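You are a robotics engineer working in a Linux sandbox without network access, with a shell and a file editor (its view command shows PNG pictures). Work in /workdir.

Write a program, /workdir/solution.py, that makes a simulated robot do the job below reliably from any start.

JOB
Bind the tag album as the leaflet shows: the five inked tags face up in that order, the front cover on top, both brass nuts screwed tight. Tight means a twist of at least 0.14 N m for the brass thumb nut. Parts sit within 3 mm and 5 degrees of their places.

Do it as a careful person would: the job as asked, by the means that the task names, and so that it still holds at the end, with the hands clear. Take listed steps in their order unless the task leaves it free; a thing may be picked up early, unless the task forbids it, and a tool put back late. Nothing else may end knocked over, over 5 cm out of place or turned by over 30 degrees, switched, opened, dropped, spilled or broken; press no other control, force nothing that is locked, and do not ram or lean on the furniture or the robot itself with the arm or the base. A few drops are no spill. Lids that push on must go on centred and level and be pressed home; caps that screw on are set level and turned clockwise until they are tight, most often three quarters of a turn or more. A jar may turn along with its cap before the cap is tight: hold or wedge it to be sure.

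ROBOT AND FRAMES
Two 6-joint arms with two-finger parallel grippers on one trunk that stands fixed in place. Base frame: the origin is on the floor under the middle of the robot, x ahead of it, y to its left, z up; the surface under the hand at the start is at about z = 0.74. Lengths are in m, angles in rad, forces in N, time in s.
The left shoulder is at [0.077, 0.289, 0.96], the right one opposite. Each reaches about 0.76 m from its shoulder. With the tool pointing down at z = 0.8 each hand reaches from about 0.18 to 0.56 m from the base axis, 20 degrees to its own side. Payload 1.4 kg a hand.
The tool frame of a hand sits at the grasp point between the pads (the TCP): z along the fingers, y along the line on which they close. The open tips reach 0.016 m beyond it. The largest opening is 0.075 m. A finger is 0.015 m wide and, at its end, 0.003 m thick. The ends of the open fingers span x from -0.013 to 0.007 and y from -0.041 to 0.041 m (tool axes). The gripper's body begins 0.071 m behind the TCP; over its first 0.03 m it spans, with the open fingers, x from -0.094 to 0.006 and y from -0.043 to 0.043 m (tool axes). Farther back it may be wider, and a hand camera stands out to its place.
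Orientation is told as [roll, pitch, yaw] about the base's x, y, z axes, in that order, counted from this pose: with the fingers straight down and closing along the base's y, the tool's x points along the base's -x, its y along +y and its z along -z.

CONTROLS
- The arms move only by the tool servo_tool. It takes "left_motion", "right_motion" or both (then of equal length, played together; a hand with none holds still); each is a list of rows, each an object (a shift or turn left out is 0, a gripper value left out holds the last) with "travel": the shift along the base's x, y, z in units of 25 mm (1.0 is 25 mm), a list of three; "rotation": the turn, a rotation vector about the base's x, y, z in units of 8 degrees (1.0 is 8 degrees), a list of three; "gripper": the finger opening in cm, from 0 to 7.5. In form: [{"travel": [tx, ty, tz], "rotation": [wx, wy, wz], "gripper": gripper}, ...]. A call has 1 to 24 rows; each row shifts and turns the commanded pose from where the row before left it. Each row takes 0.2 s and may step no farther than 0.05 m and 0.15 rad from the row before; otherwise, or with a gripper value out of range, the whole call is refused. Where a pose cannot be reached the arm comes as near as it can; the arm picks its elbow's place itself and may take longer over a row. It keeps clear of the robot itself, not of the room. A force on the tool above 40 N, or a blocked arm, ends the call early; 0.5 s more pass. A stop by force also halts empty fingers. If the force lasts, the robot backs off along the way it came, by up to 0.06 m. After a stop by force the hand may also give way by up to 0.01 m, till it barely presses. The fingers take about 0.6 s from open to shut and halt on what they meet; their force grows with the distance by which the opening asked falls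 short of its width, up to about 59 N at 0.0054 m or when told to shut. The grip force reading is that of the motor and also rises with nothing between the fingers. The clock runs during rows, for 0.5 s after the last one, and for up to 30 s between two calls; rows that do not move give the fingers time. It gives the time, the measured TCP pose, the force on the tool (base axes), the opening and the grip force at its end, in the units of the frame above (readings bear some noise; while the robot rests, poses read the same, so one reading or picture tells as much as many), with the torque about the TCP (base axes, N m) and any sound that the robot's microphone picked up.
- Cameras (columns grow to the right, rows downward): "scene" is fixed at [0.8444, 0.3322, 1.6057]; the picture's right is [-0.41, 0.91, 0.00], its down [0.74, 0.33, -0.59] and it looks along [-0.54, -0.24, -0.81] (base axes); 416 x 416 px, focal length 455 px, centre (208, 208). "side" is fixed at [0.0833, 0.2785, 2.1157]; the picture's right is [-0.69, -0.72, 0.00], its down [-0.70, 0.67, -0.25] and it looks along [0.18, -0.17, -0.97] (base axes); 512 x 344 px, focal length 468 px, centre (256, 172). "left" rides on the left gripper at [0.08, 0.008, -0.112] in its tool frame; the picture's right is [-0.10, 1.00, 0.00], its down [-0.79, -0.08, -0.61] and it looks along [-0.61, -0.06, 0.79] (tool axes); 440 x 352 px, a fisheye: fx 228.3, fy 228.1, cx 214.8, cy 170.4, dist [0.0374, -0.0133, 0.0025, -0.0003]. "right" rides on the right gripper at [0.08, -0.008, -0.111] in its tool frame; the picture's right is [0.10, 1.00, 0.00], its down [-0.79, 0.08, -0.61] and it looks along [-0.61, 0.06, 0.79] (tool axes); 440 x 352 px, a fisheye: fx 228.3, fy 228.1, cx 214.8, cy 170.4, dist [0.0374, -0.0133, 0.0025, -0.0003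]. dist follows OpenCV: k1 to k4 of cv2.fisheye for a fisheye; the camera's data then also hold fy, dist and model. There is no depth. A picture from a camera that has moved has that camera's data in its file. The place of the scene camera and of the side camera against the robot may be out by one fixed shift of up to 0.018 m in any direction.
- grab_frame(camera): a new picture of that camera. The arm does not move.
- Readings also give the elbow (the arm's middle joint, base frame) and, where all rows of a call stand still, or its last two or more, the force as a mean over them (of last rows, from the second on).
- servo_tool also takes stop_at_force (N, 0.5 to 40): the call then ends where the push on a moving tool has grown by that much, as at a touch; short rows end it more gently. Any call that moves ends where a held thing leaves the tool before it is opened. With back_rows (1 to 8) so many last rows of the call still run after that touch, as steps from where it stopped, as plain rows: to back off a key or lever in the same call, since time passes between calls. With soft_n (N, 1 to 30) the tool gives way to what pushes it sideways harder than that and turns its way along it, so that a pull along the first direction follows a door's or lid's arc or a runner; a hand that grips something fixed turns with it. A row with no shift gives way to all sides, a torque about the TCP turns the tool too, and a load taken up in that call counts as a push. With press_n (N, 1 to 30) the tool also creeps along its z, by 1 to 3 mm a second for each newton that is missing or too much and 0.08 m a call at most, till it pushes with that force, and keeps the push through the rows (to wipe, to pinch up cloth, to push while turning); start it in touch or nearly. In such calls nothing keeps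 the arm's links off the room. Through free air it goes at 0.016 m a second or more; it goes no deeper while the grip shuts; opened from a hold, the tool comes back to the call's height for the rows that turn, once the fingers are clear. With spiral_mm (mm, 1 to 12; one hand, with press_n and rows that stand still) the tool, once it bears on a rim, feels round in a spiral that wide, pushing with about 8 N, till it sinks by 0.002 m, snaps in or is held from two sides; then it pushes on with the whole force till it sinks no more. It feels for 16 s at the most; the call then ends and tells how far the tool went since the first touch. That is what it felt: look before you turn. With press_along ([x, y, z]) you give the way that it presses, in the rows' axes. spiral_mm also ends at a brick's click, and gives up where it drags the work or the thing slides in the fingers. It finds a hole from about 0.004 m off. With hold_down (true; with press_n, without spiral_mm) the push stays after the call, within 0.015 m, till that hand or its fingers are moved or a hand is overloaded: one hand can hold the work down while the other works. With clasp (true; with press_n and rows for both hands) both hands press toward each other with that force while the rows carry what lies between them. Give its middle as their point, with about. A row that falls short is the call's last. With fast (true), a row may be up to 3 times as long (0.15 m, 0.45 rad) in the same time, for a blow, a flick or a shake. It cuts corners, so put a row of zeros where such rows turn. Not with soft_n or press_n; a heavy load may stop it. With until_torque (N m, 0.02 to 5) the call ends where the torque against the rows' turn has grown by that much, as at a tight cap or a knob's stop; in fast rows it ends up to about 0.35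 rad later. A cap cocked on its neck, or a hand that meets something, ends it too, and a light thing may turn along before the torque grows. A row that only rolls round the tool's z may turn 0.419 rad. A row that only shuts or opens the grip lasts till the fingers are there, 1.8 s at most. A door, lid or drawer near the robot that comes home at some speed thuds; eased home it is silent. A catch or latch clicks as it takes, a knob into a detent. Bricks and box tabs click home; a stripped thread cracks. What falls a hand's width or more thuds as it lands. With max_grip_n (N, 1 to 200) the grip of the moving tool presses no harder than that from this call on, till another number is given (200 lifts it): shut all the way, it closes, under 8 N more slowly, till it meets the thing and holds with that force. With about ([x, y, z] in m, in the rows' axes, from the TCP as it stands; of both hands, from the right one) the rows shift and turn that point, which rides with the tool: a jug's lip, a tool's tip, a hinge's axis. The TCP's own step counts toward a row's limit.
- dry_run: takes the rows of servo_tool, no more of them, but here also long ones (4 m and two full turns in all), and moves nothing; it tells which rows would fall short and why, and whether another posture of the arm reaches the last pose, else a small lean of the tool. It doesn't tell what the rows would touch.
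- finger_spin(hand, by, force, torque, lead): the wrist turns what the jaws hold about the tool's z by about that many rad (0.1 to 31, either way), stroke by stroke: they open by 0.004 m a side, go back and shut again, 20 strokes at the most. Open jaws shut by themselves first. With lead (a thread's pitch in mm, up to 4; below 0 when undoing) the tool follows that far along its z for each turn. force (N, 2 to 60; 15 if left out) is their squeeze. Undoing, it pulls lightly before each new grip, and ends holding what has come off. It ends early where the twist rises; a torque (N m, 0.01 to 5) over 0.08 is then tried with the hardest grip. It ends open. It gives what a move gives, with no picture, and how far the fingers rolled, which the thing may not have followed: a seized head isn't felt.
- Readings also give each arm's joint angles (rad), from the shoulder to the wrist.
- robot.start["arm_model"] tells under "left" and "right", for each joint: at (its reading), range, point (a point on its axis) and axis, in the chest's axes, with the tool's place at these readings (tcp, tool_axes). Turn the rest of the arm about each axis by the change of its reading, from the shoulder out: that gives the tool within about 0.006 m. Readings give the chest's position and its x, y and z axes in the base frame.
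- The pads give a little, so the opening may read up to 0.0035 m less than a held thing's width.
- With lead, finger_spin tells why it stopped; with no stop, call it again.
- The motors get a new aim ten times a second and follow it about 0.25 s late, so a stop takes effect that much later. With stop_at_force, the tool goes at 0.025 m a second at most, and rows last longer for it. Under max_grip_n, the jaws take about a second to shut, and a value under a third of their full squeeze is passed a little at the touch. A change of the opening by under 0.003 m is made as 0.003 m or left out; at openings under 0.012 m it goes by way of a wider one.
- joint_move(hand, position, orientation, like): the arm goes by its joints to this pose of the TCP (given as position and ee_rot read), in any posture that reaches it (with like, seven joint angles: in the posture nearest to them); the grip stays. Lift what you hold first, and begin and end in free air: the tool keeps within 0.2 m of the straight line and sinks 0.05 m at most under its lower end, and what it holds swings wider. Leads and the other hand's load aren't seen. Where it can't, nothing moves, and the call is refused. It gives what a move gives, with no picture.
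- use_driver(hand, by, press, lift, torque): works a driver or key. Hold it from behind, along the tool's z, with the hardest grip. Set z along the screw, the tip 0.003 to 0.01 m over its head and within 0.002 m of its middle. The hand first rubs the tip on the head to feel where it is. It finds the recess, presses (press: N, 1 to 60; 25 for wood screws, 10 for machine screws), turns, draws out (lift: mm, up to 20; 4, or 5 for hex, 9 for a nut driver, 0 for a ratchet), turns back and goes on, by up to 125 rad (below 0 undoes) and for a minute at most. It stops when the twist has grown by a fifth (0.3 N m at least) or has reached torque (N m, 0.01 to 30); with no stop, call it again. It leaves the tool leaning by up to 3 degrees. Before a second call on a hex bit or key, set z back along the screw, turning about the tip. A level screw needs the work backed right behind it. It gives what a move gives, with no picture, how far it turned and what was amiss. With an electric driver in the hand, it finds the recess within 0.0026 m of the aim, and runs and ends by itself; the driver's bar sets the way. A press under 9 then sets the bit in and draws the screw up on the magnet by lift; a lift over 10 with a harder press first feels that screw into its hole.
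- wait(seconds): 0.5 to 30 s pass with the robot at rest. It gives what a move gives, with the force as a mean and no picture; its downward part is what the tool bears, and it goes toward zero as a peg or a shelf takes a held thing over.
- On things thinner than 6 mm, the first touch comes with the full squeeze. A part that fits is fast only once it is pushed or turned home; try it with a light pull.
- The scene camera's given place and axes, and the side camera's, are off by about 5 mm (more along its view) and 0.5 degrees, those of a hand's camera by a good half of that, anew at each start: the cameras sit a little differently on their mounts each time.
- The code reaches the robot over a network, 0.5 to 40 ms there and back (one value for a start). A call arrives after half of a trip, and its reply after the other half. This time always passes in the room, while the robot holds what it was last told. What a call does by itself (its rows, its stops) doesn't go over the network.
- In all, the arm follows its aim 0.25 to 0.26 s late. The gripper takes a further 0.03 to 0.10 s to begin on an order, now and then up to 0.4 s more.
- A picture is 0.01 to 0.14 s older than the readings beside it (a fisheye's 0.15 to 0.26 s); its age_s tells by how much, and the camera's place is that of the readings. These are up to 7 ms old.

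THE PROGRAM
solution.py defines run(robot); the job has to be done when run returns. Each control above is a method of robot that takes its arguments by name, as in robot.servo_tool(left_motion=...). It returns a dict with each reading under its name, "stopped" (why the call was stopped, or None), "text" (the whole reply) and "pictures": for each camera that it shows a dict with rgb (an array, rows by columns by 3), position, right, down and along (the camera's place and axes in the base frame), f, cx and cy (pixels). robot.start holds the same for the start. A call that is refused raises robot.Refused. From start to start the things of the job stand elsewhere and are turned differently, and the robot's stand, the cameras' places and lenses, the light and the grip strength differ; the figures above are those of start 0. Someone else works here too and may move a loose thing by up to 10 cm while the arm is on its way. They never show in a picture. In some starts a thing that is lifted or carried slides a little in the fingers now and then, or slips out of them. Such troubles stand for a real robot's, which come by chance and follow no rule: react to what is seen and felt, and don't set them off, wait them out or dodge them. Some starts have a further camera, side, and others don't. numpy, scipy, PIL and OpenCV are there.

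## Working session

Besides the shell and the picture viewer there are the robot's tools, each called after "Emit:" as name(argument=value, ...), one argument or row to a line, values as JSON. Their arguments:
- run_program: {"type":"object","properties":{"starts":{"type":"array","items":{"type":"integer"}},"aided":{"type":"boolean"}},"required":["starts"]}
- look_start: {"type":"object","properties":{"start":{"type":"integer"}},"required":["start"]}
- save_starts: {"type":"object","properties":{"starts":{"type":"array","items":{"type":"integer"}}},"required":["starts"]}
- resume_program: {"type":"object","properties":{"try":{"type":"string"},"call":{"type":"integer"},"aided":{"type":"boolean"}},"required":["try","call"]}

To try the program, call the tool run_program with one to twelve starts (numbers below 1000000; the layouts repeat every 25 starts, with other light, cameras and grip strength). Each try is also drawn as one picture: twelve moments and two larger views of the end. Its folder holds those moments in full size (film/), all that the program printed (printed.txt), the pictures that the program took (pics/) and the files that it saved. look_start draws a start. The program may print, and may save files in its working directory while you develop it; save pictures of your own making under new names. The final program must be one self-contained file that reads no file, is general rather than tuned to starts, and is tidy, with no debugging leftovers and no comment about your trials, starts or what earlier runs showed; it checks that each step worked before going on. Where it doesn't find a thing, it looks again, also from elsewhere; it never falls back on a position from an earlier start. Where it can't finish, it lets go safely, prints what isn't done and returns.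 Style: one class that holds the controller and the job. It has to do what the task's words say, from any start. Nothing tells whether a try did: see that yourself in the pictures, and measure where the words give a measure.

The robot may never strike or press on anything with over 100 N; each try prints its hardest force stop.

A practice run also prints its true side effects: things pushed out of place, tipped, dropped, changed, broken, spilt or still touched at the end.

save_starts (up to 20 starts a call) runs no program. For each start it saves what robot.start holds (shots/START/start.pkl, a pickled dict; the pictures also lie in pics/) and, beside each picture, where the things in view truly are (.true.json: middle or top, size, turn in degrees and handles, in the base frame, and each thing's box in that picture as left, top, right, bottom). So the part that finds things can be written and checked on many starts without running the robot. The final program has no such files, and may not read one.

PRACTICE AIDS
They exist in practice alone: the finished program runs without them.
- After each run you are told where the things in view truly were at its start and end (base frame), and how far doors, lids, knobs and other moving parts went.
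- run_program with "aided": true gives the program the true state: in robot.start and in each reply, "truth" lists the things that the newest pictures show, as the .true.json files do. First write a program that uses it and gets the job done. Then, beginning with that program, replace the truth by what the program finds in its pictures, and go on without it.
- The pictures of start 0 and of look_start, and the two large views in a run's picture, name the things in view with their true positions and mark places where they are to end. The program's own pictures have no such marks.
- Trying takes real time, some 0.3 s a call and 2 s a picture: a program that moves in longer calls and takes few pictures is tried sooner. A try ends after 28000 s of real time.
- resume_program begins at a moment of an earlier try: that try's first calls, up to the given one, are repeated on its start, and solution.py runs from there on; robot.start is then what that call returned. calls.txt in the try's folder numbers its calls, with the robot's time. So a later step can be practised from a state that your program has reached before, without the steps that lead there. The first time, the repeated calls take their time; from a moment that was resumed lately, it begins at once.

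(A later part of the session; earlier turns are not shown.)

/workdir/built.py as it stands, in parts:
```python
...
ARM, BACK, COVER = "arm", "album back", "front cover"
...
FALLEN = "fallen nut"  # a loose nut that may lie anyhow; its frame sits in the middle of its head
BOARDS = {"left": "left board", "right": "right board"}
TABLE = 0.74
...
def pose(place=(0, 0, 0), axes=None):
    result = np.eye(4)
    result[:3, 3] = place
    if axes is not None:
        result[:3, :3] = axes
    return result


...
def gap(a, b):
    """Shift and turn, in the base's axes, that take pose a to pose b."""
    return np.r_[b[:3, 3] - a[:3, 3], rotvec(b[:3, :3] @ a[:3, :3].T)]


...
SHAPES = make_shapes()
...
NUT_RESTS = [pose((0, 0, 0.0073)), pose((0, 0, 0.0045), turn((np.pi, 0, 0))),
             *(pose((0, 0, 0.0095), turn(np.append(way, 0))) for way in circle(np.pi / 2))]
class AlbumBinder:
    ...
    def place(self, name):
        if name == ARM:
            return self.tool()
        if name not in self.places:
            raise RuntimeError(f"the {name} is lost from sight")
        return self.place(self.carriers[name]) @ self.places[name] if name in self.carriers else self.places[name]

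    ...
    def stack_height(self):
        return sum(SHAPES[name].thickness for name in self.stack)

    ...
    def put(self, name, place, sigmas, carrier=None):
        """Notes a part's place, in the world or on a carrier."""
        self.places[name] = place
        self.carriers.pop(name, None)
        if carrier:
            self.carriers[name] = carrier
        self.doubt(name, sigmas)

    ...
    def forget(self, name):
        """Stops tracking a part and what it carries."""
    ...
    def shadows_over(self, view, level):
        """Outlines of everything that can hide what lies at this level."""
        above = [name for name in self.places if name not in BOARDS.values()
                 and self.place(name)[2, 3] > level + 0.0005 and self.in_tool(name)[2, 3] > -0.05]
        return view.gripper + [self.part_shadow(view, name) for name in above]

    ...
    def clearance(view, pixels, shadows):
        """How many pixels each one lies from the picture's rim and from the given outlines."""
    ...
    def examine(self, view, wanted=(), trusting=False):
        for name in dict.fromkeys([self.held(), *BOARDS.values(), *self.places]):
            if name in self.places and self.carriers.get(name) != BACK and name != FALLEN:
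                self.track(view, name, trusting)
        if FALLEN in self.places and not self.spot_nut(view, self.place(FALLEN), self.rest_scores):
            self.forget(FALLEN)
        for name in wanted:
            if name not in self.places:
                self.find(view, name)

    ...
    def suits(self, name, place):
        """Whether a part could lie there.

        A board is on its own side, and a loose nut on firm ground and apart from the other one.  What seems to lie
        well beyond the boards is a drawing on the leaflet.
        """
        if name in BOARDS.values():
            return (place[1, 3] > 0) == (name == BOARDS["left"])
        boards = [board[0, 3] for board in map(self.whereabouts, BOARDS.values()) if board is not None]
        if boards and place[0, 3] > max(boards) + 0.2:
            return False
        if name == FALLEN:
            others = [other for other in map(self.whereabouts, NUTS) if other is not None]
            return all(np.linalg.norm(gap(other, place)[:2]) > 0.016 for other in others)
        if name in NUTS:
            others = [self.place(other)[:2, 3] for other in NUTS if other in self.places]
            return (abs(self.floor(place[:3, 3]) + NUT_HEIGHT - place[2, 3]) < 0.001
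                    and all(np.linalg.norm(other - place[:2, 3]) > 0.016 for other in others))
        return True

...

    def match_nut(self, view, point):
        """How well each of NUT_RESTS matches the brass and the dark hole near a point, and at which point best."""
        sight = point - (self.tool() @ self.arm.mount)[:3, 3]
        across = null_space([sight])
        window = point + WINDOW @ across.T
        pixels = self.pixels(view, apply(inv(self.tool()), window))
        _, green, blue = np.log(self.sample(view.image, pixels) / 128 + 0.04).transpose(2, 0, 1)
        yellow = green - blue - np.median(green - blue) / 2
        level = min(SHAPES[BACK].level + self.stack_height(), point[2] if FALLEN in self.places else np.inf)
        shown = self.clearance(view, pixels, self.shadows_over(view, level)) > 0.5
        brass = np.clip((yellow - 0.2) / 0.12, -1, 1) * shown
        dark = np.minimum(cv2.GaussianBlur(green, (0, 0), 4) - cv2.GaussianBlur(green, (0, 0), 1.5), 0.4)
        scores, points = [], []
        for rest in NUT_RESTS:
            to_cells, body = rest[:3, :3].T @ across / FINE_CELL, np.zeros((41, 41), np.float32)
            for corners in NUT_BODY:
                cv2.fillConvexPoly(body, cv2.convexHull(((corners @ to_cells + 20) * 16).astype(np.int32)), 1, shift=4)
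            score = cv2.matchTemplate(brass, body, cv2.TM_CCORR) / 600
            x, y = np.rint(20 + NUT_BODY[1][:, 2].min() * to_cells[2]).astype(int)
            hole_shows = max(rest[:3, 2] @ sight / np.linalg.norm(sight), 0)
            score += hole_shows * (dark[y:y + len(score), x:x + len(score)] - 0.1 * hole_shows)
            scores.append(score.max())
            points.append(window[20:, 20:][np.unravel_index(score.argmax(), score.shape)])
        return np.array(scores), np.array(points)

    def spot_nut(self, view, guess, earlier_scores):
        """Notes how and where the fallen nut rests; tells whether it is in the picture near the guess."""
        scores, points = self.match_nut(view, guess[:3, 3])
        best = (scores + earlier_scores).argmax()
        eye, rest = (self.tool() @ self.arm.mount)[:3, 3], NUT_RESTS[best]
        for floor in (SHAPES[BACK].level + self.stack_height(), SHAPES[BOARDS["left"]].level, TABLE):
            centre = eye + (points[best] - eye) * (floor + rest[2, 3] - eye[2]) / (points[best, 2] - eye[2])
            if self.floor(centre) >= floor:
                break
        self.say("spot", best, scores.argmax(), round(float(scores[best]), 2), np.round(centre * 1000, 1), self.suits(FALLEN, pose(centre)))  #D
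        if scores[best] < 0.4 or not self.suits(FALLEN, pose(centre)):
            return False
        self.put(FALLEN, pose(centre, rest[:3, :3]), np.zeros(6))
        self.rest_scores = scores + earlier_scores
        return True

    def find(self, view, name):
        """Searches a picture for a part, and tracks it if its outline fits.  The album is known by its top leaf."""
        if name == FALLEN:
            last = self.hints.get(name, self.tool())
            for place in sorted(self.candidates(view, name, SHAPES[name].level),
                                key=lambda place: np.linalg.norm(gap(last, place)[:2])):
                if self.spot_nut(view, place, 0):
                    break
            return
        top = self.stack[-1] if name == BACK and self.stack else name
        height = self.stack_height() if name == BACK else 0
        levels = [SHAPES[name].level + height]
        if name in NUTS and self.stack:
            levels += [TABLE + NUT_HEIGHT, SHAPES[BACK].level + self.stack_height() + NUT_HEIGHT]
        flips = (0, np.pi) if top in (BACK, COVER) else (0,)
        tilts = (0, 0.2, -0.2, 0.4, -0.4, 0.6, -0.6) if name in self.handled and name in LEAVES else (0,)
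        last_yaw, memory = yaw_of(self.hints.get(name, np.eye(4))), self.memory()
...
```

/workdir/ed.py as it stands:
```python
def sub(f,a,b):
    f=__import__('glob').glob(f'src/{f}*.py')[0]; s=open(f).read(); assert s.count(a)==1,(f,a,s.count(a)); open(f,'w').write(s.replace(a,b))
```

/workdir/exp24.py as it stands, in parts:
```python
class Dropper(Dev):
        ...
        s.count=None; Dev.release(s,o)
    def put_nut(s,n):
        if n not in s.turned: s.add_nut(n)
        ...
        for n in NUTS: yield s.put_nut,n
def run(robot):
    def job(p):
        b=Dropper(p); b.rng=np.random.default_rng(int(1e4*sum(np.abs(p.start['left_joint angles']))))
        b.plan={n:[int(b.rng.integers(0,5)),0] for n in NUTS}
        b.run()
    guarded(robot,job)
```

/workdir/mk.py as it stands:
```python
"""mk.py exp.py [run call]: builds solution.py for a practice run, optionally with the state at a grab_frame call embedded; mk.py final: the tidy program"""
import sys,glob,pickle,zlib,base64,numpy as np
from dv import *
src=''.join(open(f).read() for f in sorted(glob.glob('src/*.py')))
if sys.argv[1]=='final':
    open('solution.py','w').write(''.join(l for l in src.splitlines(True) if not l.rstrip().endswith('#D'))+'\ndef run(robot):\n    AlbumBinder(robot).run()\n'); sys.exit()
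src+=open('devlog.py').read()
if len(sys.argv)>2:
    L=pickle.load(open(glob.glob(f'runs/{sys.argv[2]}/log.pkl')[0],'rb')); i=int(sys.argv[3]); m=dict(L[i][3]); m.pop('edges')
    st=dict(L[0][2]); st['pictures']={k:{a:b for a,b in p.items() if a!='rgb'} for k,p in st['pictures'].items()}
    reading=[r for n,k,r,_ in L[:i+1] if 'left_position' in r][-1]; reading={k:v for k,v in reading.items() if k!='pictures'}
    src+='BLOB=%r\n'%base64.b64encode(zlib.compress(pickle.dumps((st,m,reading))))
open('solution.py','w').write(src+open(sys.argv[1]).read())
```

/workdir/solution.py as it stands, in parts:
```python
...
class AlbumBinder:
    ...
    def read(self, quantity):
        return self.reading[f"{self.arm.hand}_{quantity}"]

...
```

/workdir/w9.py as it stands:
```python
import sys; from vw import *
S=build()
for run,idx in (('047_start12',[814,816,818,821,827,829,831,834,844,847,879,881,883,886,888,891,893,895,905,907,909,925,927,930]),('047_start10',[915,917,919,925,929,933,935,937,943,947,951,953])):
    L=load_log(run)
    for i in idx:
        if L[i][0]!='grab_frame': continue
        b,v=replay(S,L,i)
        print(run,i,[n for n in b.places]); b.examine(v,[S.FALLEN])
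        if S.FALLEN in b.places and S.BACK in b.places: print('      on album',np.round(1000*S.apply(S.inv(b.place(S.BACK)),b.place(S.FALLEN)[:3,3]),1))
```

```bash
cd /workdir && export OMP_NUM_THREADS=1 && python - <<'E'
from ed import sub
sub('30','''        level = min(SHAPES[BACK].level + self.stack_height(), point[2] if FALLEN in self.places else np.inf)
        shown = self.clearance(view, pixels, self.shadows_over(view, level)) > 0.5
        brass = np.clip((yellow - 0.2) / 0.12, -1, 1) * shown
''','''        shown = self.clearance(view, pixels, self.shadows_over(view, level)) > 0.5
        brass = np.clip((yellow - 0.2) / 0.12, -1, 1) * shown
''')
sub('30','''    def match_nut(self, view, point):
        """How well each of NUT_RESTS matches the brass and the dark hole near a point, and at which point best."""
''','''    def match_nut(self, view, point, level):
        """How well each of NUT_RESTS matches the brass and the dark hole near a point, and at which point best.

        Whatever rises above the level may hide a part of the nut.
        """
''')
sub('30','''    def spot_nut(self, view, guess, earlier_scores):
        """Notes how and where the fallen nut rests; tells whether it is in the picture near the guess."""
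        scores, points = self.match_nut(view, guess[:3, 3])
''','''    def spot_nut(self, view, point, earlier_scores=0, ceiling=np.inf):
        """Notes how and where the fallen nut rests, on a floor under the ceiling, if it shows near the point."""
        floors = [floor for floor in (SHAPES[BACK].level + self.stack_height(), SHAPES[BOARDS["left"]].level, TABLE)
                  if floor < ceiling]
        scores, points = self.match_nut(view, point, floors[0])
''')
sub('30','''        for floor in (SHAPES[BACK].level + self.stack_height(), SHAPES[BOARDS["left"]].level, TABLE):
''','''        for floor in floors:
''')
sub('30','''        if scores[best] < 0.4 or not self.suits(FALLEN, pose(centre)):
            return False
        self.put(FALLEN, pose(centre, rest[:3, :3]), np.zeros(6))
        self.rest_scores = scores + earlier_scores
        return True
''','''        if scores[best] > 0.4 and self.suits(FALLEN, pose(centre)):
            self.put(FALLEN, pose(centre, rest[:3, :3]), np.zeros(6))
            self.rest_scores = scores + earlier_scores
''')
sub('30','''                if self.spot_nut(view, place, 0):
                    break
''','''                if name not in self.places:
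                    self.spot_nut(view, place[:3, 3])
''')
sub('20','''        if FALLEN in self.places and not self.spot_nut(view, self.place(FALLEN), self.rest_scores):
            self.forget(FALLEN)
''','''        if FALLEN in self.places:
            self.forget(FALLEN)
            self.spot_nut(view, self.hints[FALLEN][:3, 3], self.rest_scores, self.hints[FALLEN][2, 3])
''')
sub('30','np.linalg.norm(gap(other, place)[:2]) > 0.016 for other in others)','np.linalg.norm(gap(other, place)[:2]) > 0.013 for other in others)')
E
python w9.py 2>&1 | grep -v " try \|signs\|refit" | paste - - - | cut -c1-200 | sed "s/\['album.*'\]//"; cat t6.py
```

```text
047_start12 814 	   spot 12 12 0.51 [413.1 -19.8 749.5] True	      on album [37.6 39.7  3.7]
047_start12 816 	   spot 13 1 0.75 [415.4 -18.8 749.5] True	      on album [36.8 38.1  3.7]
047_start12 818 	   spot 14 0 0.78 [414.2 -18.4 749.5] True	      on album [37.5 40.4  3.7]
047_start12 821 	   spot 3 1 0.52 [414.9 -21.1 749.5] True	      on album [38.8 38.4  3.7]
047_start12 827 	   spot 12 12 0.55 [415.2 -18.4 749.5] True	      on album [38.1 40.   3.7]
047_start12 829 	   spot 12 13 0.74 [413.9 -21.5 749.5] True	      on album [36.2 38.3  3.7]
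047_start12 831 	   spot 12 0 0.72 [413.6 -22.9 749.5] True	      on album [36.1 37.3  3.7]
047_start12 834 	   spot 3 0 0.51 [415.4 -21.4 749.5] True	      on album [37.8 38.5  3.7]
047_start12 844 	   spot 15 0 0.82 [415.3 -21.3 749.5] True	      on album [38.1 38.6  3.7]
047_start12 847 	   spot 15 2 0.53 [414.6 -21.6 749.5] True	      on album [37.8 39.2  3.7]
047_start12 879 	   spot 12 12 0.45 [415.9 -18.3 749.5] True	      on album [38.8 40.5  3.7]
047_start12 881 	   spot 12 13 0.7 [413.1 -22.7 749.5] True	      on album [36.9 37.3  3.7]
047_start12 883 	   spot 3 0 0.85 [414.6 -22.7 749.5] True	      on album [38.2 36.9  3.7]
047_start12 886 	   spot 3 1 0.58 [414.4 -21.4 749.5] True	      on album [38.5 39.2  3.7]
047_start12 888 	   spot 12 1 0.58 [414.8 -18.8 749.5] True	      on album [38.7 41.8  3.7]
047_start12 891 	   spot 12 1 0.57 [415.3 -17.8 749.5] True	      on album [39.1 42.6  3.7]
047_start12 893 	   spot 12 12 0.64 [422.2  -9.  749.5] True	      on album [40.3 45.4  3.7]
047_start12 895 	   spot 12 13 0.57 [424.5  -8.3 749.5] True	      on album [40.8 44.4  3.7]
047_start12 905 	   spot 13 15 0.67 [426.6  -5.  749.5] True	      on album [40.5 45.3  3.7]
047_start12 907 	   spot 13 13 0.99 [419.5  -9.1 749.5] True	      on album [40.3 47.4  3.7]
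047_start12 909 	   spot 13 13 0.97 [421.5  -9.5 749.5] True	      on album [42.8 47.6  3.7]
047_start12 925 	   spot 12 0 0.78 [418.2 -12.5 749.5] True	      on album [36.9 38.5  3.7]
047_start12 927 	   spot 2 0 0.82 [419.1 -14.8 749.5] True	      on album [36.5 34.6  3.7]
047_start12 930 	   spot 2 1 0.48 [419.7 -11.8 749.5] True	      on album [36.7 37.8  3.7]
047_start10 915 	   spot 14 14 0.87 [390.6 -15.6 772.1] True	      on album [-14.3  15.7  26.3]
047_start10 917 	   spot 0 0 0.96 [393.8 -15.1 769.9] True	      on album [-11.9  16.6  24.1]
047_start10 919 	   spot 0 5 0.68 [391.4 -15.4 769.9] True	      on album [-14.6  16.2  24.1]
047_start10 925 	   spot 3 3 0.81 [386.6 -14.3 772.1] True	      on album [-14.6  15.   26.3]
047_start10 929 	   spot 10 10 0.74 [385.4 -14.4 772.1] True	      on album [-15.8  14.9  26.3]
047_start10 933 	   spot 10 10 0.87 [384.9 -13.8 772.1] True	      on album [-16.8  15.1  26.3]
047_start10 935 	   spot 2 2 0.89 [390.1 -13.4 772.1] True	      on album [-12.4  15.1  26.3]
047_start10 937 	   spot 13 4 0.61 [387.7 -13.2 772.1] True	      on album [-14.9  15.5  26.3]
047_start10 943 	   spot 13 13 0.91 [386.8 -12.8 772.1] True	      on album [-14.4  15.   26.3]
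047_start10 947 
   spot 15 15 0.3 [374.  -12.8 772.1] False	   spot 10 10 0.88 [384.3 -12.4 772.1] True	      on album [-16.2  16.4  26.3]
047_start10 953 	   spot 12 12 0.65 [383.1 -13.5 772.1] True	      on album [-17.8  15.5  26.3]
from vw import *
run=sys.argv[1]; L=load_log(run); lo,hi=map(int,sys.argv[2].split('-')); last={}
for i in range(lo,hi+1):
    s=''
    for t in L[i][2].get('truth',[]):
        if any(k in t['name'] for k in sys.argv[3:]):
            v=(tuple(t['centre']),t['yaw'],t['tilt'])
            if v not in last.get(t['name'],[])[-2:]: s+=' | %s %s y%d t%d'%(t['name'].replace('album','').strip()[:6],t['centre'],t['yaw'],t['tilt']); last.setdefault(t['name'],[]).append(v)
    if s: print(i,s)
```

```bash
cd /workdir && export OMP_NUM_THREADS=1 && python - <<'E'
s=open('exp24.py').read()
i=s.index('    def put_nut'); j=s.index('def run(robot)')
s=s[:i]+s[j:]
s=s.replace("[int(b.rng.integers(0,5)),0]","[int(b.rng.integers(0,7))]")
open('exp25.py','w').write(s)
E
python mk.py exp25.py && python -c "import ast;ast.parse(open('solution.py').read())"
```

```text
(no output)
```

Emit:
run_program(
  starts=[10,12,16,17,18,19,20,21],
  aided=true,
)

```text
start 10: the program ran to its end; ended at 1443 s after 1008 calls; force stops 0; side effects: none; picture: runs/048_start10/film.png
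truly, at the start (base frame, m): album back middle [0.338, 0.039, 0.755], turned 64.0 degrees; blue album tag middle [0.35, 0.258, 0.757], turned -86.0 degrees; green album tag middle [0.487, 0.269, 0.757], turned -86.0 degrees; yellow album tag middle [0.356, 0.172, 0.757], turned -86.0 degrees; orange album tag middle [0.343, 0.344, 0.757], turned -86.0 degrees; pink album tag middle [0.358, -0.155, 0.757], turned -87.0 degrees; album front cover middle [0.363, -0.241, 0.758], turned -87.0 degrees; brass thumb nut middle [0.485, -0.159, 0.754], turned -46.0 degrees; brass thumb nut middle [0.474, -0.225, 0.754], turned 93.0 degrees; album tag board middle [0.411, 0.263, 0.748], turned -86.0 degrees; album cover board middle [0.425, -0.238, 0.748], turned -87.0 degrees; album leaflet middle [0.689, 0.007, 0.873], turned -93.0 degrees
truly, at the end (base frame, m): album back middle [0.362, -0.057, 0.755], turned -119.0 degrees; blue album tag middle [0.362, -0.056, 0.747], turned -118.0 degrees; green album tag middle [0.362, -0.056, 0.749], turned -118.0 degrees; yellow album tag middle [0.362, -0.056, 0.752], turned -118.0 degrees; orange album tag middle [0.362, -0.056, 0.754], turned -118.0 degrees; pink album tag middle [0.362, -0.057, 0.757], turned -118.0 degrees; album front cover middle [0.362, -0.056, 0.76], turned -118.0 degrees; brass thumb nut middle [0.341, -0.024, 0.769], turned 72.0 degrees; brass thumb nut middle [0.417, -0.03, 0.746], turned 164.0 degrees; album cover board middle [0.425, -0.238, 0.748], turned -87.0 degrees; album tag board middle [0.411, 0.263, 0.748], turned -86.0 degrees
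Mishap: dropped first nut.
Mishap: dropped second nut.
Mishap: the fallen nut is not where it was.
Mishap: the fallen nut is not where it was.
Mishap: the fallen nut is not where it was.
Mishap: the fallen nut is not where it was.
Mishap: the fallen nut is not where it was.
Mishap: the fallen nut is not where it was.
Mishap: the fallen nut is not where it was.
Mishap: the fallen nut is not where it was.
Mishap: the fallen nut is not where it was.
Mishap: the fallen nut is not where it was.
Mishap: the fallen nut is not where it was.
Mishap: the fallen nut is not where it was.
Mishap: the fallen nut is not where it was.
Mishap: the fallen nut is not where it was.
Not done: second nut.
calls 1009 pictures 417 cpu 64

start 12: the program ran to its end; ended at 1502 s after 1016 calls; force stops 0; side effects: none; picture: runs/048_start12/film.png
truly, at the start (base frame, m): album back middle [0.46, -0.042, 0.755], turned 89.0 degrees; blue album tag middle [0.342, 0.168, 0.757], turned -86.0 degrees; green album tag middle [0.479, 0.177, 0.757], turned -86.0 degrees; yellow album tag middle [0.347, 0.082, 0.757], turned -86.0 degrees; orange album tag middle [0.336, 0.253, 0.757], turned -86.0 degrees; pink album tag middle [0.35, -0.239, 0.757], turned -89.0 degrees; album front cover middle [0.351, -0.325, 0.758], turned -89.0 degrees; brass thumb nut middle [0.473, -0.26, 0.754], turned 125.0 degrees; brass thumb nut middle [0.467, -0.3, 0.754], turned 167.0 degrees; album cover board middle [0.413, -0.324, 0.748], turned -89.0 degrees; album tag board middle [0.403, 0.172, 0.748], turned -86.0 degrees; album leaflet middle [0.689, -0.032, 0.873], turned -89.0 degrees
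truly, at the end (base frame, m): album back middle [0.366, -0.015, 0.755], turned -116.0 degrees; blue album tag middle [0.366, -0.015, 0.747], turned -116.0 degrees; green album tag middle [0.366, -0.015, 0.749], turned -116.0 degrees; yellow album tag middle [0.366, -0.014, 0.752], turned -116.0 degrees; orange album tag middle [0.366, -0.014, 0.754], turned -116.0 degrees; pink album tag middle [0.366, -0.014, 0.757], turned -116.0 degrees; album front cover middle [0.366, -0.014, 0.76], turned -116.0 degrees; brass thumb nut middle [0.401, -0.012, 0.769], turned 76.0 degrees; brass thumb nut middle [0.343, 0.016, 0.769], turned 127.0 degrees; album cover board middle [0.413, -0.324, 0.748], turned -89.0 degrees; album tag board middle [0.403, 0.172, 0.748], turned -86.0 degrees
Mishap: the first nut is not where it was.
Mishap: dropped first nut.
Mishap: dropped second nut.
The album is bound and both nuts are tight.
calls 1017 pictures 426 cpu 56

start 16: the program ran to its end; ended at 2314 s after 1552 calls; force stops 0; side effects: none; picture: runs/048_start16/film.png
truly, at the start (base frame, m): album back middle [0.314, -0.032, 0.755], turned -13.0 degrees; blue album tag middle [0.298, 0.26, 0.757], turned -116.0 degrees; green album tag middle [0.421, 0.198, 0.757], turned -116.0 degrees; yellow album tag middle [0.259, 0.183, 0.757], turned -116.0 degrees; orange album tag middle [0.336, 0.337, 0.757], turned -116.0 degrees; pink album tag middle [0.32, -0.182, 0.757], turned -86.0 degrees; album front cover middle [0.327, -0.268, 0.758], turned -86.0 degrees; brass thumb nut middle [0.432, -0.18, 0.754], turned 94.0 degrees; brass thumb nut middle [0.437, -0.25, 0.754], turned 94.0 degrees; album tag board middle [0.353, 0.232, 0.748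], turned -116.0 degrees; album cover board middle [0.388, -0.264, 0.748], turned -86.0 degrees; album leaflet middle [0.661, -0.107, 0.873], turned -95.0 degrees
truly, at the end (base frame, m): album back middle [0.37, -0.008, 0.755], turned -120.0 degrees; blue album tag middle [0.371, -0.007, 0.747], turned -119.0 degrees; green album tag middle [0.371, -0.007, 0.749], turned -119.0 degrees; yellow album tag middle [0.37, -0.007, 0.752], turned -119.0 degrees; orange album tag middle [0.371, -0.007, 0.754], turned -119.0 degrees; pink album tag middle [0.37, -0.007, 0.757], turned -119.0 degrees; album front cover middle [0.37, -0.007, 0.76], turned -120.0 degrees; brass thumb nut middle [0.405, -0.007, 0.769], turned 100.0 degrees; brass thumb nut middle [0.35, 0.025, 0.769], turned 66.0 degrees; album tag board middle [0.353, 0.232, 0.748], turned -116.0 degrees; album cover board middle [0.388, -0.263, 0.748], turned -86.0 degrees; album leaflet middle [0.661, -0.107, 0.873], turned -95.0 degrees
Mishap: dropped first nut.
Mishap: the hand does not come to rest at the album back.
Mishap: the hand does not come to rest at the album back.
Mishap: the fallen nut is not where it was.
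Mishap: the second nut is no longer where it was.
Mishap: the second nut is nowhere to be seen.
Mishap: the second nut is nowhere to be seen.
Mishap: dropped second nut.
The album is bound and both nuts are tight.
calls 1553 pictures 661 cpu 124

start 17: the program ran to its end; ended at 1790 s after 1241 calls; force stops 0; side effects: none; picture: runs/048_start17/film.png
truly, at the start (base frame, m): album back middle [0.434, -0.054, 0.755], turned -76.0 degrees; blue album tag middle [0.348, 0.246, 0.757], turned -99.0 degrees; green album tag middle [0.485, 0.225, 0.757], turned -99.0 degrees; yellow album tag middle [0.335, 0.161, 0.757], turned -99.0 degrees; orange album tag middle [0.362, 0.331, 0.757], turned -99.0 degrees; pink album tag middle [0.338, -0.199, 0.757], turned -90.0 degrees; album front cover middle [0.338, -0.285, 0.758], turned -90.0 degrees; brass thumb nut middle [0.45, -0.205, 0.754], turned 90.0 degrees; brass thumb nut middle [0.45, -0.275, 0.754], turned 90.0 degrees; album tag board middle [0.41, 0.236, 0.748], turned -99.0 degrees; album cover board middle [0.4, -0.285, 0.748], turned -90.0 degrees; album leaflet middle [0.697, -0.127, 0.873], turned -83.0 degrees
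truly, at the end (base frame, m): album back middle [0.33, -0.011, 0.755], turned -110.0 degrees; blue album tag middle [0.33, -0.011, 0.747], turned -109.0 degrees; green album tag middle [0.331, -0.011, 0.749], turned -109.0 degrees; yellow album tag middle [0.33, -0.011, 0.752], turned -109.0 degrees; orange album tag middle [0.33, -0.011, 0.754], turned -109.0 degrees; pink album tag middle [0.33, -0.011, 0.757], turned -109.0 degrees; album front cover middle [0.33, -0.011, 0.76], turned -109.0 degrees; brass thumb nut middle [0.365, -0.004, 0.769], turned -28.0 degrees; brass thumb nut middle [0.305, 0.018, 0.769], turned -123.0 degrees; album cover board middle [0.4, -0.285, 0.748], turned -90.0 degrees; album tag board middle [0.41, 0.236, 0.748], turned -99.0 degrees; album leaflet middle [0.697, -0.127, 0.873], turned -83.0 degrees
Mishap: the first nut is not where it was.
Mishap: dropped first nut.
Mishap: the first nut does not go onto the posts.
Mishap: dropped second nut.
The album is bound and both nuts are tight.
calls 1242 pictures 521 cpu 65

start 18: the program ran to its end; ended at 1397 s after 922 calls; force stops 0; side effects: none; picture: runs/048_start18/film.png
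truly, at the start (base frame, m): album back middle [0.342, -0.051, 0.755], turned -43.0 degrees; blue album tag middle [0.35, 0.251, 0.757], turned -93.0 degrees; green album tag middle [0.488, 0.244, 0.757], turned -93.0 degrees; yellow album tag middle [0.346, 0.165, 0.757], turned -93.0 degrees; orange album tag middle [0.355, 0.337, 0.757], turned -93.0 degrees; pink album tag middle [0.37, -0.192, 0.757], turned -98.0 degrees; album front cover middle [0.357, -0.277, 0.758], turned -98.0 degrees; brass thumb nut middle [0.48, -0.214, 0.754], turned 82.0 degrees; brass thumb nut middle [0.47, -0.283, 0.754], turned 82.0 degrees; album tag board middle [0.412, 0.248, 0.748], turned -93.0 degrees; album cover board middle [0.419, -0.286, 0.748], turned -98.0 degrees; album leaflet middle [0.743, 0.004, 0.873], turned -94.0 degrees
truly, at the end (base frame, m): album back middle [0.366, -0.049, 0.755], turned -128.0 degrees; blue album tag middle [0.365, -0.05, 0.747], turned -129.0 degrees; green album tag middle [0.366, -0.05, 0.749], turned -129.0 degrees; yellow album tag middle [0.365, -0.05, 0.752], turned -129.0 degrees; orange album tag middle [0.365, -0.05, 0.754], turned -129.0 degrees; pink album tag middle [0.366, -0.049, 0.757], turned -128.0 degrees; album front cover middle [0.366, -0.049, 0.76], turned -128.0 degrees; brass thumb nut middle [0.35, -0.014, 0.769], turned -4.0 degrees; brass thumb nut middle [0.4, -0.054, 0.769], turned 60.0 degrees; album cover board middle [0.419, -0.286, 0.748], turned -98.0 degrees; album tag board middle [0.412, 0.248, 0.748], turned -93.0 degrees
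Mishap: the right arm stopped early (stopped in row 1 (right hand): the held thing left the tool; the commanded pose is now the measured one).
Mishap: the right arm stopped early (stopped in row 9 (right hand): the held thing left the tool; the commanded pose is now the measured one).
Mishap: dropped second nut.
The album is bound and both nuts are tight.
calls 923 pictures 388 cpu 50

start 19: the program ran to its end; ended at 1436 s after 952 calls; force stops 0; side effects: none; picture: runs/048_start19/film.png
truly, at the start (base frame, m): album back middle [0.352, -0.068, 0.755], turned 43.0 degrees; blue album tag middle [0.346, 0.245, 0.757], turned -101.0 degrees; green album tag middle [0.481, 0.219, 0.757], turned -101.0 degrees; yellow album tag middle [0.33, 0.161, 0.757], turned -101.0 degrees; orange album tag middle [0.362, 0.329, 0.757], turned -101.0 degrees; pink album tag middle [0.383, -0.2, 0.757], turned -88.0 degrees; album front cover middle [0.387, -0.286, 0.758], turned -88.0 degrees; brass thumb nut middle [0.496, -0.202, 0.754], turned 92.0 degrees; brass thumb nut middle [0.499, -0.272, 0.754], turned 92.0 degrees; album cover board middle [0.449, -0.284, 0.748], turned -88.0 degrees; album tag board middle [0.407, 0.233, 0.748], turned -101.0 degrees; album leaflet middle [0.729, 0.055, 0.873], turned -90.0 degrees
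truly, at the end (base frame, m): album back middle [0.333, -0.011, 0.755], turned -116.0 degrees; blue album tag middle [0.333, -0.012, 0.747], turned -116.0 degrees; green album tag middle [0.333, -0.011, 0.749], turned -116.0 degrees; yellow album tag middle [0.333, -0.011, 0.752], turned -116.0 degrees; orange album tag middle [0.332, -0.011, 0.754], turned -116.0 degrees; pink album tag middle [0.332, -0.011, 0.756], turned -116.0 degrees; album front cover middle [0.332, -0.011, 0.76], turned -116.0 degrees; brass thumb nut middle [0.31, 0.02, 0.769], turned 60.0 degrees; brass thumb nut middle [0.368, -0.008, 0.769], turned 151.0 degrees; album cover board middle [0.449, -0.284, 0.748], turned -88.0 degrees; album tag board middle [0.407, 0.233, 0.748], turned -101.0 degrees
Mishap: dropped first nut.
Mishap: dropped second nut.
The album is bound and both nuts are tight.
calls 953 pictures 400 cpu 52

start 20: the program ran to its end; ended at 1697 s after 1167 calls; force stops 0; side effects: none; picture: runs/048_start20/film.png
truly, at the start (base frame, m): album back middle [0.41, 0.115, 0.755], turned -127.0 degrees; blue album tag middle [0.33, 0.339, 0.757], turned -93.0 degrees; green album tag middle [0.468, 0.332, 0.757], turned -93.0 degrees; yellow album tag middle [0.326, 0.254, 0.757], turned -93.0 degrees; orange album tag middle [0.335, 0.425, 0.757], turned -93.0 degrees; pink album tag middle [0.321, -0.069, 0.757], turned -94.0 degrees; album front cover middle [0.316, -0.155, 0.758], turned -94.0 degrees; brass thumb nut middle [0.433, -0.082, 0.754], turned 86.0 degrees; brass thumb nut middle [0.437, -0.155, 0.754], turned 123.0 degrees; album tag board middle [0.392, 0.336, 0.748], turned -93.0 degrees; album cover board middle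 [0.378, -0.158, 0.748], turned -94.0 degrees; album leaflet middle [0.67, 0.184, 0.873], turned -92.0 degrees
truly, at the end (base frame, m): album back middle [0.377, 0.089, 0.755], turned -139.0 degrees; blue album tag middle [0.377, 0.089, 0.747], turned -139.0 degrees; green album tag middle [0.377, 0.089, 0.749], turned -139.0 degrees; yellow album tag middle [0.376, 0.089, 0.752], turned -139.0 degrees; orange album tag middle [0.377, 0.089, 0.754], turned -139.0 degrees; pink album tag middle [0.377, 0.089, 0.757], turned -139.0 degrees; album front cover middle [0.377, 0.089, 0.76], turned -139.0 degrees; brass thumb nut middle [0.368, 0.126, 0.769], turned -6.0 degrees; brass thumb nut middle [0.41, 0.078, 0.769], turned 177.0 degrees; album tag board middle [0.392, 0.336, 0.748], turned -93.0 degrees; album cover board middle [0.38, -0.156, 0.748], turned -94.0 degrees; album leaflet middle [0.67, 0.184, 0.873], turned -92.0 degrees
Mishap: dropped first nut.
Mishap: the hand does not come to rest at the fallen nut.
Mishap: the hand does not come to rest at the first nut.
Mishap: the hand does not come to rest at the fallen nut.
Mishap: the hand does not come to rest at the first nut.
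Mishap: dropped second nut.
The album is bound and both nuts are tight.
calls 1168 pictures 491 cpu 63

start 21: the program ran to its end; ended at 1700 s after 1170 calls; force stops 0; side effects: none; picture: runs/048_start21/film.png
truly, at the start (base frame, m): album back middle [0.39, 0.081, 0.755], turned 31.0 degrees; blue album tag middle [0.406, 0.329, 0.757], turned -103.0 degrees; green album tag middle [0.541, 0.299, 0.757], turned -103.0 degrees; yellow album tag middle [0.388, 0.245, 0.757], turned -103.0 degrees; orange album tag middle [0.425, 0.413, 0.757], turned -103.0 degrees; pink album tag middle [0.419, -0.094, 0.757], turned -93.0 degrees; album front cover middle [0.415, -0.18, 0.758], turned -93.0 degrees; brass thumb nut middle [0.531, -0.105, 0.754], turned 87.0 degrees; brass thumb nut middle [0.545, -0.168, 0.754], turned 119.0 degrees; album tag board middle [0.467, 0.316, 0.748], turned -103.0 degrees; album cover board middle [0.477, -0.182, 0.748], turned -93.0 degrees
truly, at the end (base frame, m): album back middle [0.366, 0.032, 0.755], turned -87.0 degrees; blue album tag middle [0.366, 0.032, 0.747], turned -87.0 degrees; green album tag middle [0.366, 0.032, 0.749], turned -87.0 degrees; yellow album tag middle [0.366, 0.032, 0.752], turned -87.0 degrees; orange album tag middle [0.365, 0.032, 0.754], turned -87.0 degrees; pink album tag middle [0.365, 0.032, 0.757], turned -87.0 degrees; album front cover middle [0.365, 0.032, 0.76], turned -87.0 degrees; brass thumb nut middle [0.331, 0.048, 0.769], turned 78.0 degrees; brass thumb nut middle [0.364, 0.029, 0.772], turned -81.0 degrees; album tag board middle [0.467, 0.316, 0.748], turned -103.0 degrees; album cover board middle [0.477, -0.185, 0.748], turned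 -92.0 degrees
Mishap: dropped first nut.
Mishap: the fallen nut is not where it was.
Mishap: the second nut is no longer where it was.
Mishap: the second nut is no longer where it was.
Mishap: the second nut is nowhere to be seen.
Mishap: dropped second nut.
Mishap: the fingers missed the fallen nut.
Mishap: the fallen nut is not where it was.
Mishap: the fallen nut is not where it was.
Mishap: the fallen nut is not where it was.
Mishap: the fallen nut is not where it was.
Mishap: the fallen nut is not where it was.
Mishap: the fallen nut is not where it was.
Mishap: the fallen nut is not where it was.
Mishap: the fallen nut is not where it was.
Mishap: the fallen nut is not where it was.
Mishap: the fallen nut is not where it was.
Not done: second nut.
calls 1171 pictures 498 cpu 94
```

```bash
cd /workdir && export OMP_NUM_THREADS=1; grep -v "settle\| try \|signs\|refit\| turn \|== screw" runs/048_start10/notes.txt | grep -A26 "DROP second"; echo; grep -v "settle\| try \|signs\|refit\| turn \|== screw" runs/048_start21/notes.txt | grep -A120 "DROP first" | grep -v "False$" | cut -c1-130 | head -90
```

```text
708 976s r DROP second nut [421.8 -70.9 795.3]
710 979s r MISHAP dropped second nut
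717 988s r spot 1 1 0.71 [458.6 -44.5 744.5] True
719 991s r spot 1 1 1.41 [452.5 -45.4 744.5] True
721 994s r spot 1 1 1.35 [450.2 -50.7 744.5] True
724 1000s r spot 1 1 1.39 [452.4 -45.  744.5] True
726 1003s r spot 1 1 1.39 [451.7 -45.3 744.5] True
726 1003s r rests 1 [-136, 0, -242, -233, -231, -236, -245, -243, -245, -228, -230, -225, -237, -247, -256, -248, -243, -241, -249, -248, -245, -233, -226, -224, -234, -240]
727 1004s r tip 0.28 0.6 -1.57 -0.7 0
729 1008s r spot 1 1 0.46 [448.6 -46.  744.5] True
731 1010s r spot 1 1 0.23 [448.6 -46.  744.5] True
731 1010s r spot 1 1 0.07 [370.4 -27.7 767.1] False
731 1010s r MISHAP the fallen nut is not where it was
738 1021s r spot 1 1 1.19 [455.  -45.  744.5] True
740 1024s r spot 1 1 1.41 [452.7 -45.7 744.5] True
742 1026s r spot 1 1 1.33 [452.7 -45.7 744.5] True
745 1033s r spot 1 1 1.39 [453.3 -45.3 744.5] True
747 1036s r spot 1 1 1.3 [454.2 -45.7 744.5] True
747 1036s r rests 1 [-129, 0, -251, -249, -247, -239, -238, -231, -233, -232, -226, -229, -241, -254, -261, -260, -258, -251, -248, -244, -243, -233, -229, -234, -242, -248]
748 1037s r tip 0.28 0.6 -1.57 -0.7 0
750 1041s r spot 1 1 0.48 [450.  -46.5 744.5] True
752 1042s r spot 1 1 0.21 [450.3 -47.2 744.5] True
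752 1042s r spot 1 1 0.07 [373.9 -27.7 767.1] False
752 1042s r MISHAP the fallen nut is not where it was
759 1053s r spot 1 1 1.19 [455.  -45.  744.5] True
761 1056s r spot 1 1 1.41 [451.9 -44.4 744.5] True
763 1059s r spot 1 1 1.36 [451.8 -45.1 744.5] True

307 374s r DROP first nut [345.4  38.4 800. ]
309 377s r MISHAP dropped first nut
317 392s l spot 1 1 1.35 [359.8  33.2 767.1] True
319 395s l spot 1 1 1.22 [359.8  33.2 767.1] True
321 398s l spot 1 1 1.25 [359.8  33.2 767.1] True
324 405s l spot 1 1 1.29 [360.5  34.  767.1] True
326 408s l spot 1 1 1.25 [359.7  34.1 767.1] True
326 408s l rests 1 [-136, 0, -231, -230, -205, -195, -199, -201, -211, -212, -213, -213, -215, -215, -207, -206, -193, -190, -191,
327 409s l tip -0.01 0.6 -1.57 -0.7 0
329 412s l spot 1 1 1.04 [360.4  32.8 767.1] True
331 414s l spot 1 1 0.97 [360.6  33.5 767.1] True
333 417s l spot 1 1 0.79 [360.6  33.5 767.1] True
335 418s l spot 1 8 0.8 [360.6  33.5 767.1] True
336 420s l grip fallen nut 0.0189 20.9
352 447s l spot 11 11 0.63 [366.5  28.2 772.1] True
354 450s l spot 11 10 0.54 [366.5  28.2 772.1] True
356 453s l spot 11 10 0.67 [366.5  28.2 772.1] True
359 460s l spot 11 11 0.48 [366.5  28.2 772.1] True
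361 462s l spot 11 11 0.21 [365.7  28.3 772.1] True
361 462s l spot 11 11 0.29 [365.7  27.4 772.1] True
361 462s l spot 1 1 0.58 [ 534.2 -104.2  752.5] True
361 462s l MISHAP the fallen nut is not where it was
368 476s r spot 0 0 0.95 [ 527.9 -130.7  755.3] True
370 479s r spot 21 8 0.94 [ 533.3 -128.2  757.5] True
373 484s r spot 0 17 0.88 [ 537.  -128.4  755.3] True
377 492s r spot 0 0 1.04 [ 534.2 -127.4  755.3] True
379 495s r spot 0 0 1.02 [ 536.5 -127.2  755.3] True
379 495s r rests 0 [0, -32, -81, -77, -79, -84, -65, -64, -52, -41, -56, -73, -85, -91, -95, -83, -69, -65, -57, -55, -43, -36, -3
380 496s r nut grip 0 0.25
380 496s r nut grip 0 0.25
389 507s r grip first nut 0.0189 21.1
400 518s r lower 0 [1.4 1.9 7.3] 0.0 0 [0.2, 1.5, -0.1]
402 520s r lower 1 [-0.6 -1.1 -1.2] 0.0 0 [-1.9, -2.7, 3.3]
404 522s r lower 2 [-0.6 -1.1 -1.3] 0.0 1 [-1.6, -2.2, 4.5]
406 524s r lower 3 [-0.6 -1.1 -1.3] 0.0 2 [-2.6, -3.6, 5.7]
408 525s r lower 4 [-0.6 -1.1 -1.2] 0.0 3 [-1.3, -1.8, 8.4]
413 532s r pull -1.2 0.1
420 545s r grip first nut 0.0186 54.9
433 572s r grip first nut 0.0186 55.5
448 601s r grip first nut 0.0183 54.7
459 626s r grip first nut 0.0183 55.0
470 652s r grip first nut 0.0183 54.8
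485 680s r grip first nut 0.0183 55.1
508 716s r grip first nut 0.0186 54.8
521 743s r grip first nut 0.0186 55.1
536 772s r grip first nut 0.0183 54.7
549 800s r grip first nut 0.0183 54.8
564 828s r grip first nut 0.0183 54.9
584 857s r shift 1 0.15 -2.220446049250313e-16 [-0.  0.]
595 868s r grip album back 0.0189 55.1
618 893s r grip first nut 0.0186 54.3
645 930s r grip first nut 0.0183 55.1
659 945s r grip first nut 0.0186 55.1
671 960s r shift 1 0.15 -2.220446049250313e-16 [-0.  0.]
680 970s r grip album back 0.0183 54.6
703 995s r grip first nut 0.0186 54.5
717 1010s r grip first nut 0.0186 55.2
729 1025s r shift 1 0.15 -2.220446049250313e-16 [-0.  0.]
738 1034s r grip album back 0.0186 55.0
764 1066s r MISHAP the second nut is no longer where it was
778 1089s r calibrate [ 0.1 -0.1 -0.2] 0.19
791 1112s l calibrate [-0.1 -0.   0.1] 0.2
804 1134s r calibrate [-0.1 -0.   0.1] 0.19
816 1154s r MISHAP the second nut is no longer where it was
830 1178s r calibrate [ 0.1 -0.  -0.1] 0.19
843 1201s l calibrate [-0. -0.  0.] 0.2
856 1224s r calibrate [ 0.  0. -0.] 0.19
869 1246s l calibrate [ 0.2 -0.  -0. ] 0.21
882 1268s r calibrate [ 0.1 -0.  -0.1] 0.2
895 1290s l calibrate [ 0.  0. -0.] 0.21
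895 1290s l MISHAP the second nut is nowhere to be seen
899 1296s l spot 8 8 0.09 [494.  234.1 757.5] True
899 1296s l spot 22 22 0.78 [360.3  32.1 772.1] True
901 1300s l spot 11 0 0.0 [374.2  35.  772.1] True
905 1306s l spot 23 23 0.72 [360.2  31.8 772.1] True
907 1309s l spot 23 25 0.53 [359.7  33.2 772.1] True
909 1312s l spot 11 11 0.4 [360.8  34.4 772.1] True
909 1312s l spot 11 11 0.53 [360.6  34.2 772.1] True
909 1312s l calibrate [-0. -0.  0.] 0.21
913 1316s l spot 11 11 0.55 [361.7  33.5 772.1] True
915 1319s l spot 11 11 0.53 [361.   33.9 772.1] True
917 1322s l spot 11 11 0.74 [360.7  34.6 772.1] True
920 1329s l spot 11 12 0.46 [360.8  33.2 772.1] True
922 1332s l spot 11 12 0.41 [360.   33.2 772.1] True
922 1332s l rests 11 [-141, -161, -81, -97, -100, -101, -89, -75, -53, -40, -25, 0, -11, -40, -60, -81, -99, -112, -116, -110, -91
923 1332s l tip -1.64 0.6 -1.57 -0.7 0
926 1340s l spot 11 11 0.96 [359.1  32.7 772.1] True
928 1342s l spot 11 12 0.99 [359.1  32.7 772.1] True
930 1344s l spot 11 9 1.04 [360.5  33.8 772.1] True
931 1346s l grip fallen nut 0.0195 21.0
```

```bash
cd /workdir && export OMP_NUM_THREADS=1 && python vw.py 048_start10 724-731 -r -b 100,20,340,220 -s 1.4 -c 4 && cp v/a.png v/b.png && python vw.py 048_start21 352-361,920-922 -r -b 100,20,340,220 -s 1.4 -c 4 && python - <<'E'
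import cv2,numpy as np
a=cv2.imread('v/a.png');b=cv2.imread('v/b.png');cv2.imwrite('v/a.png',np.vstack([b,a]))
E
```

```text
(no output)
```

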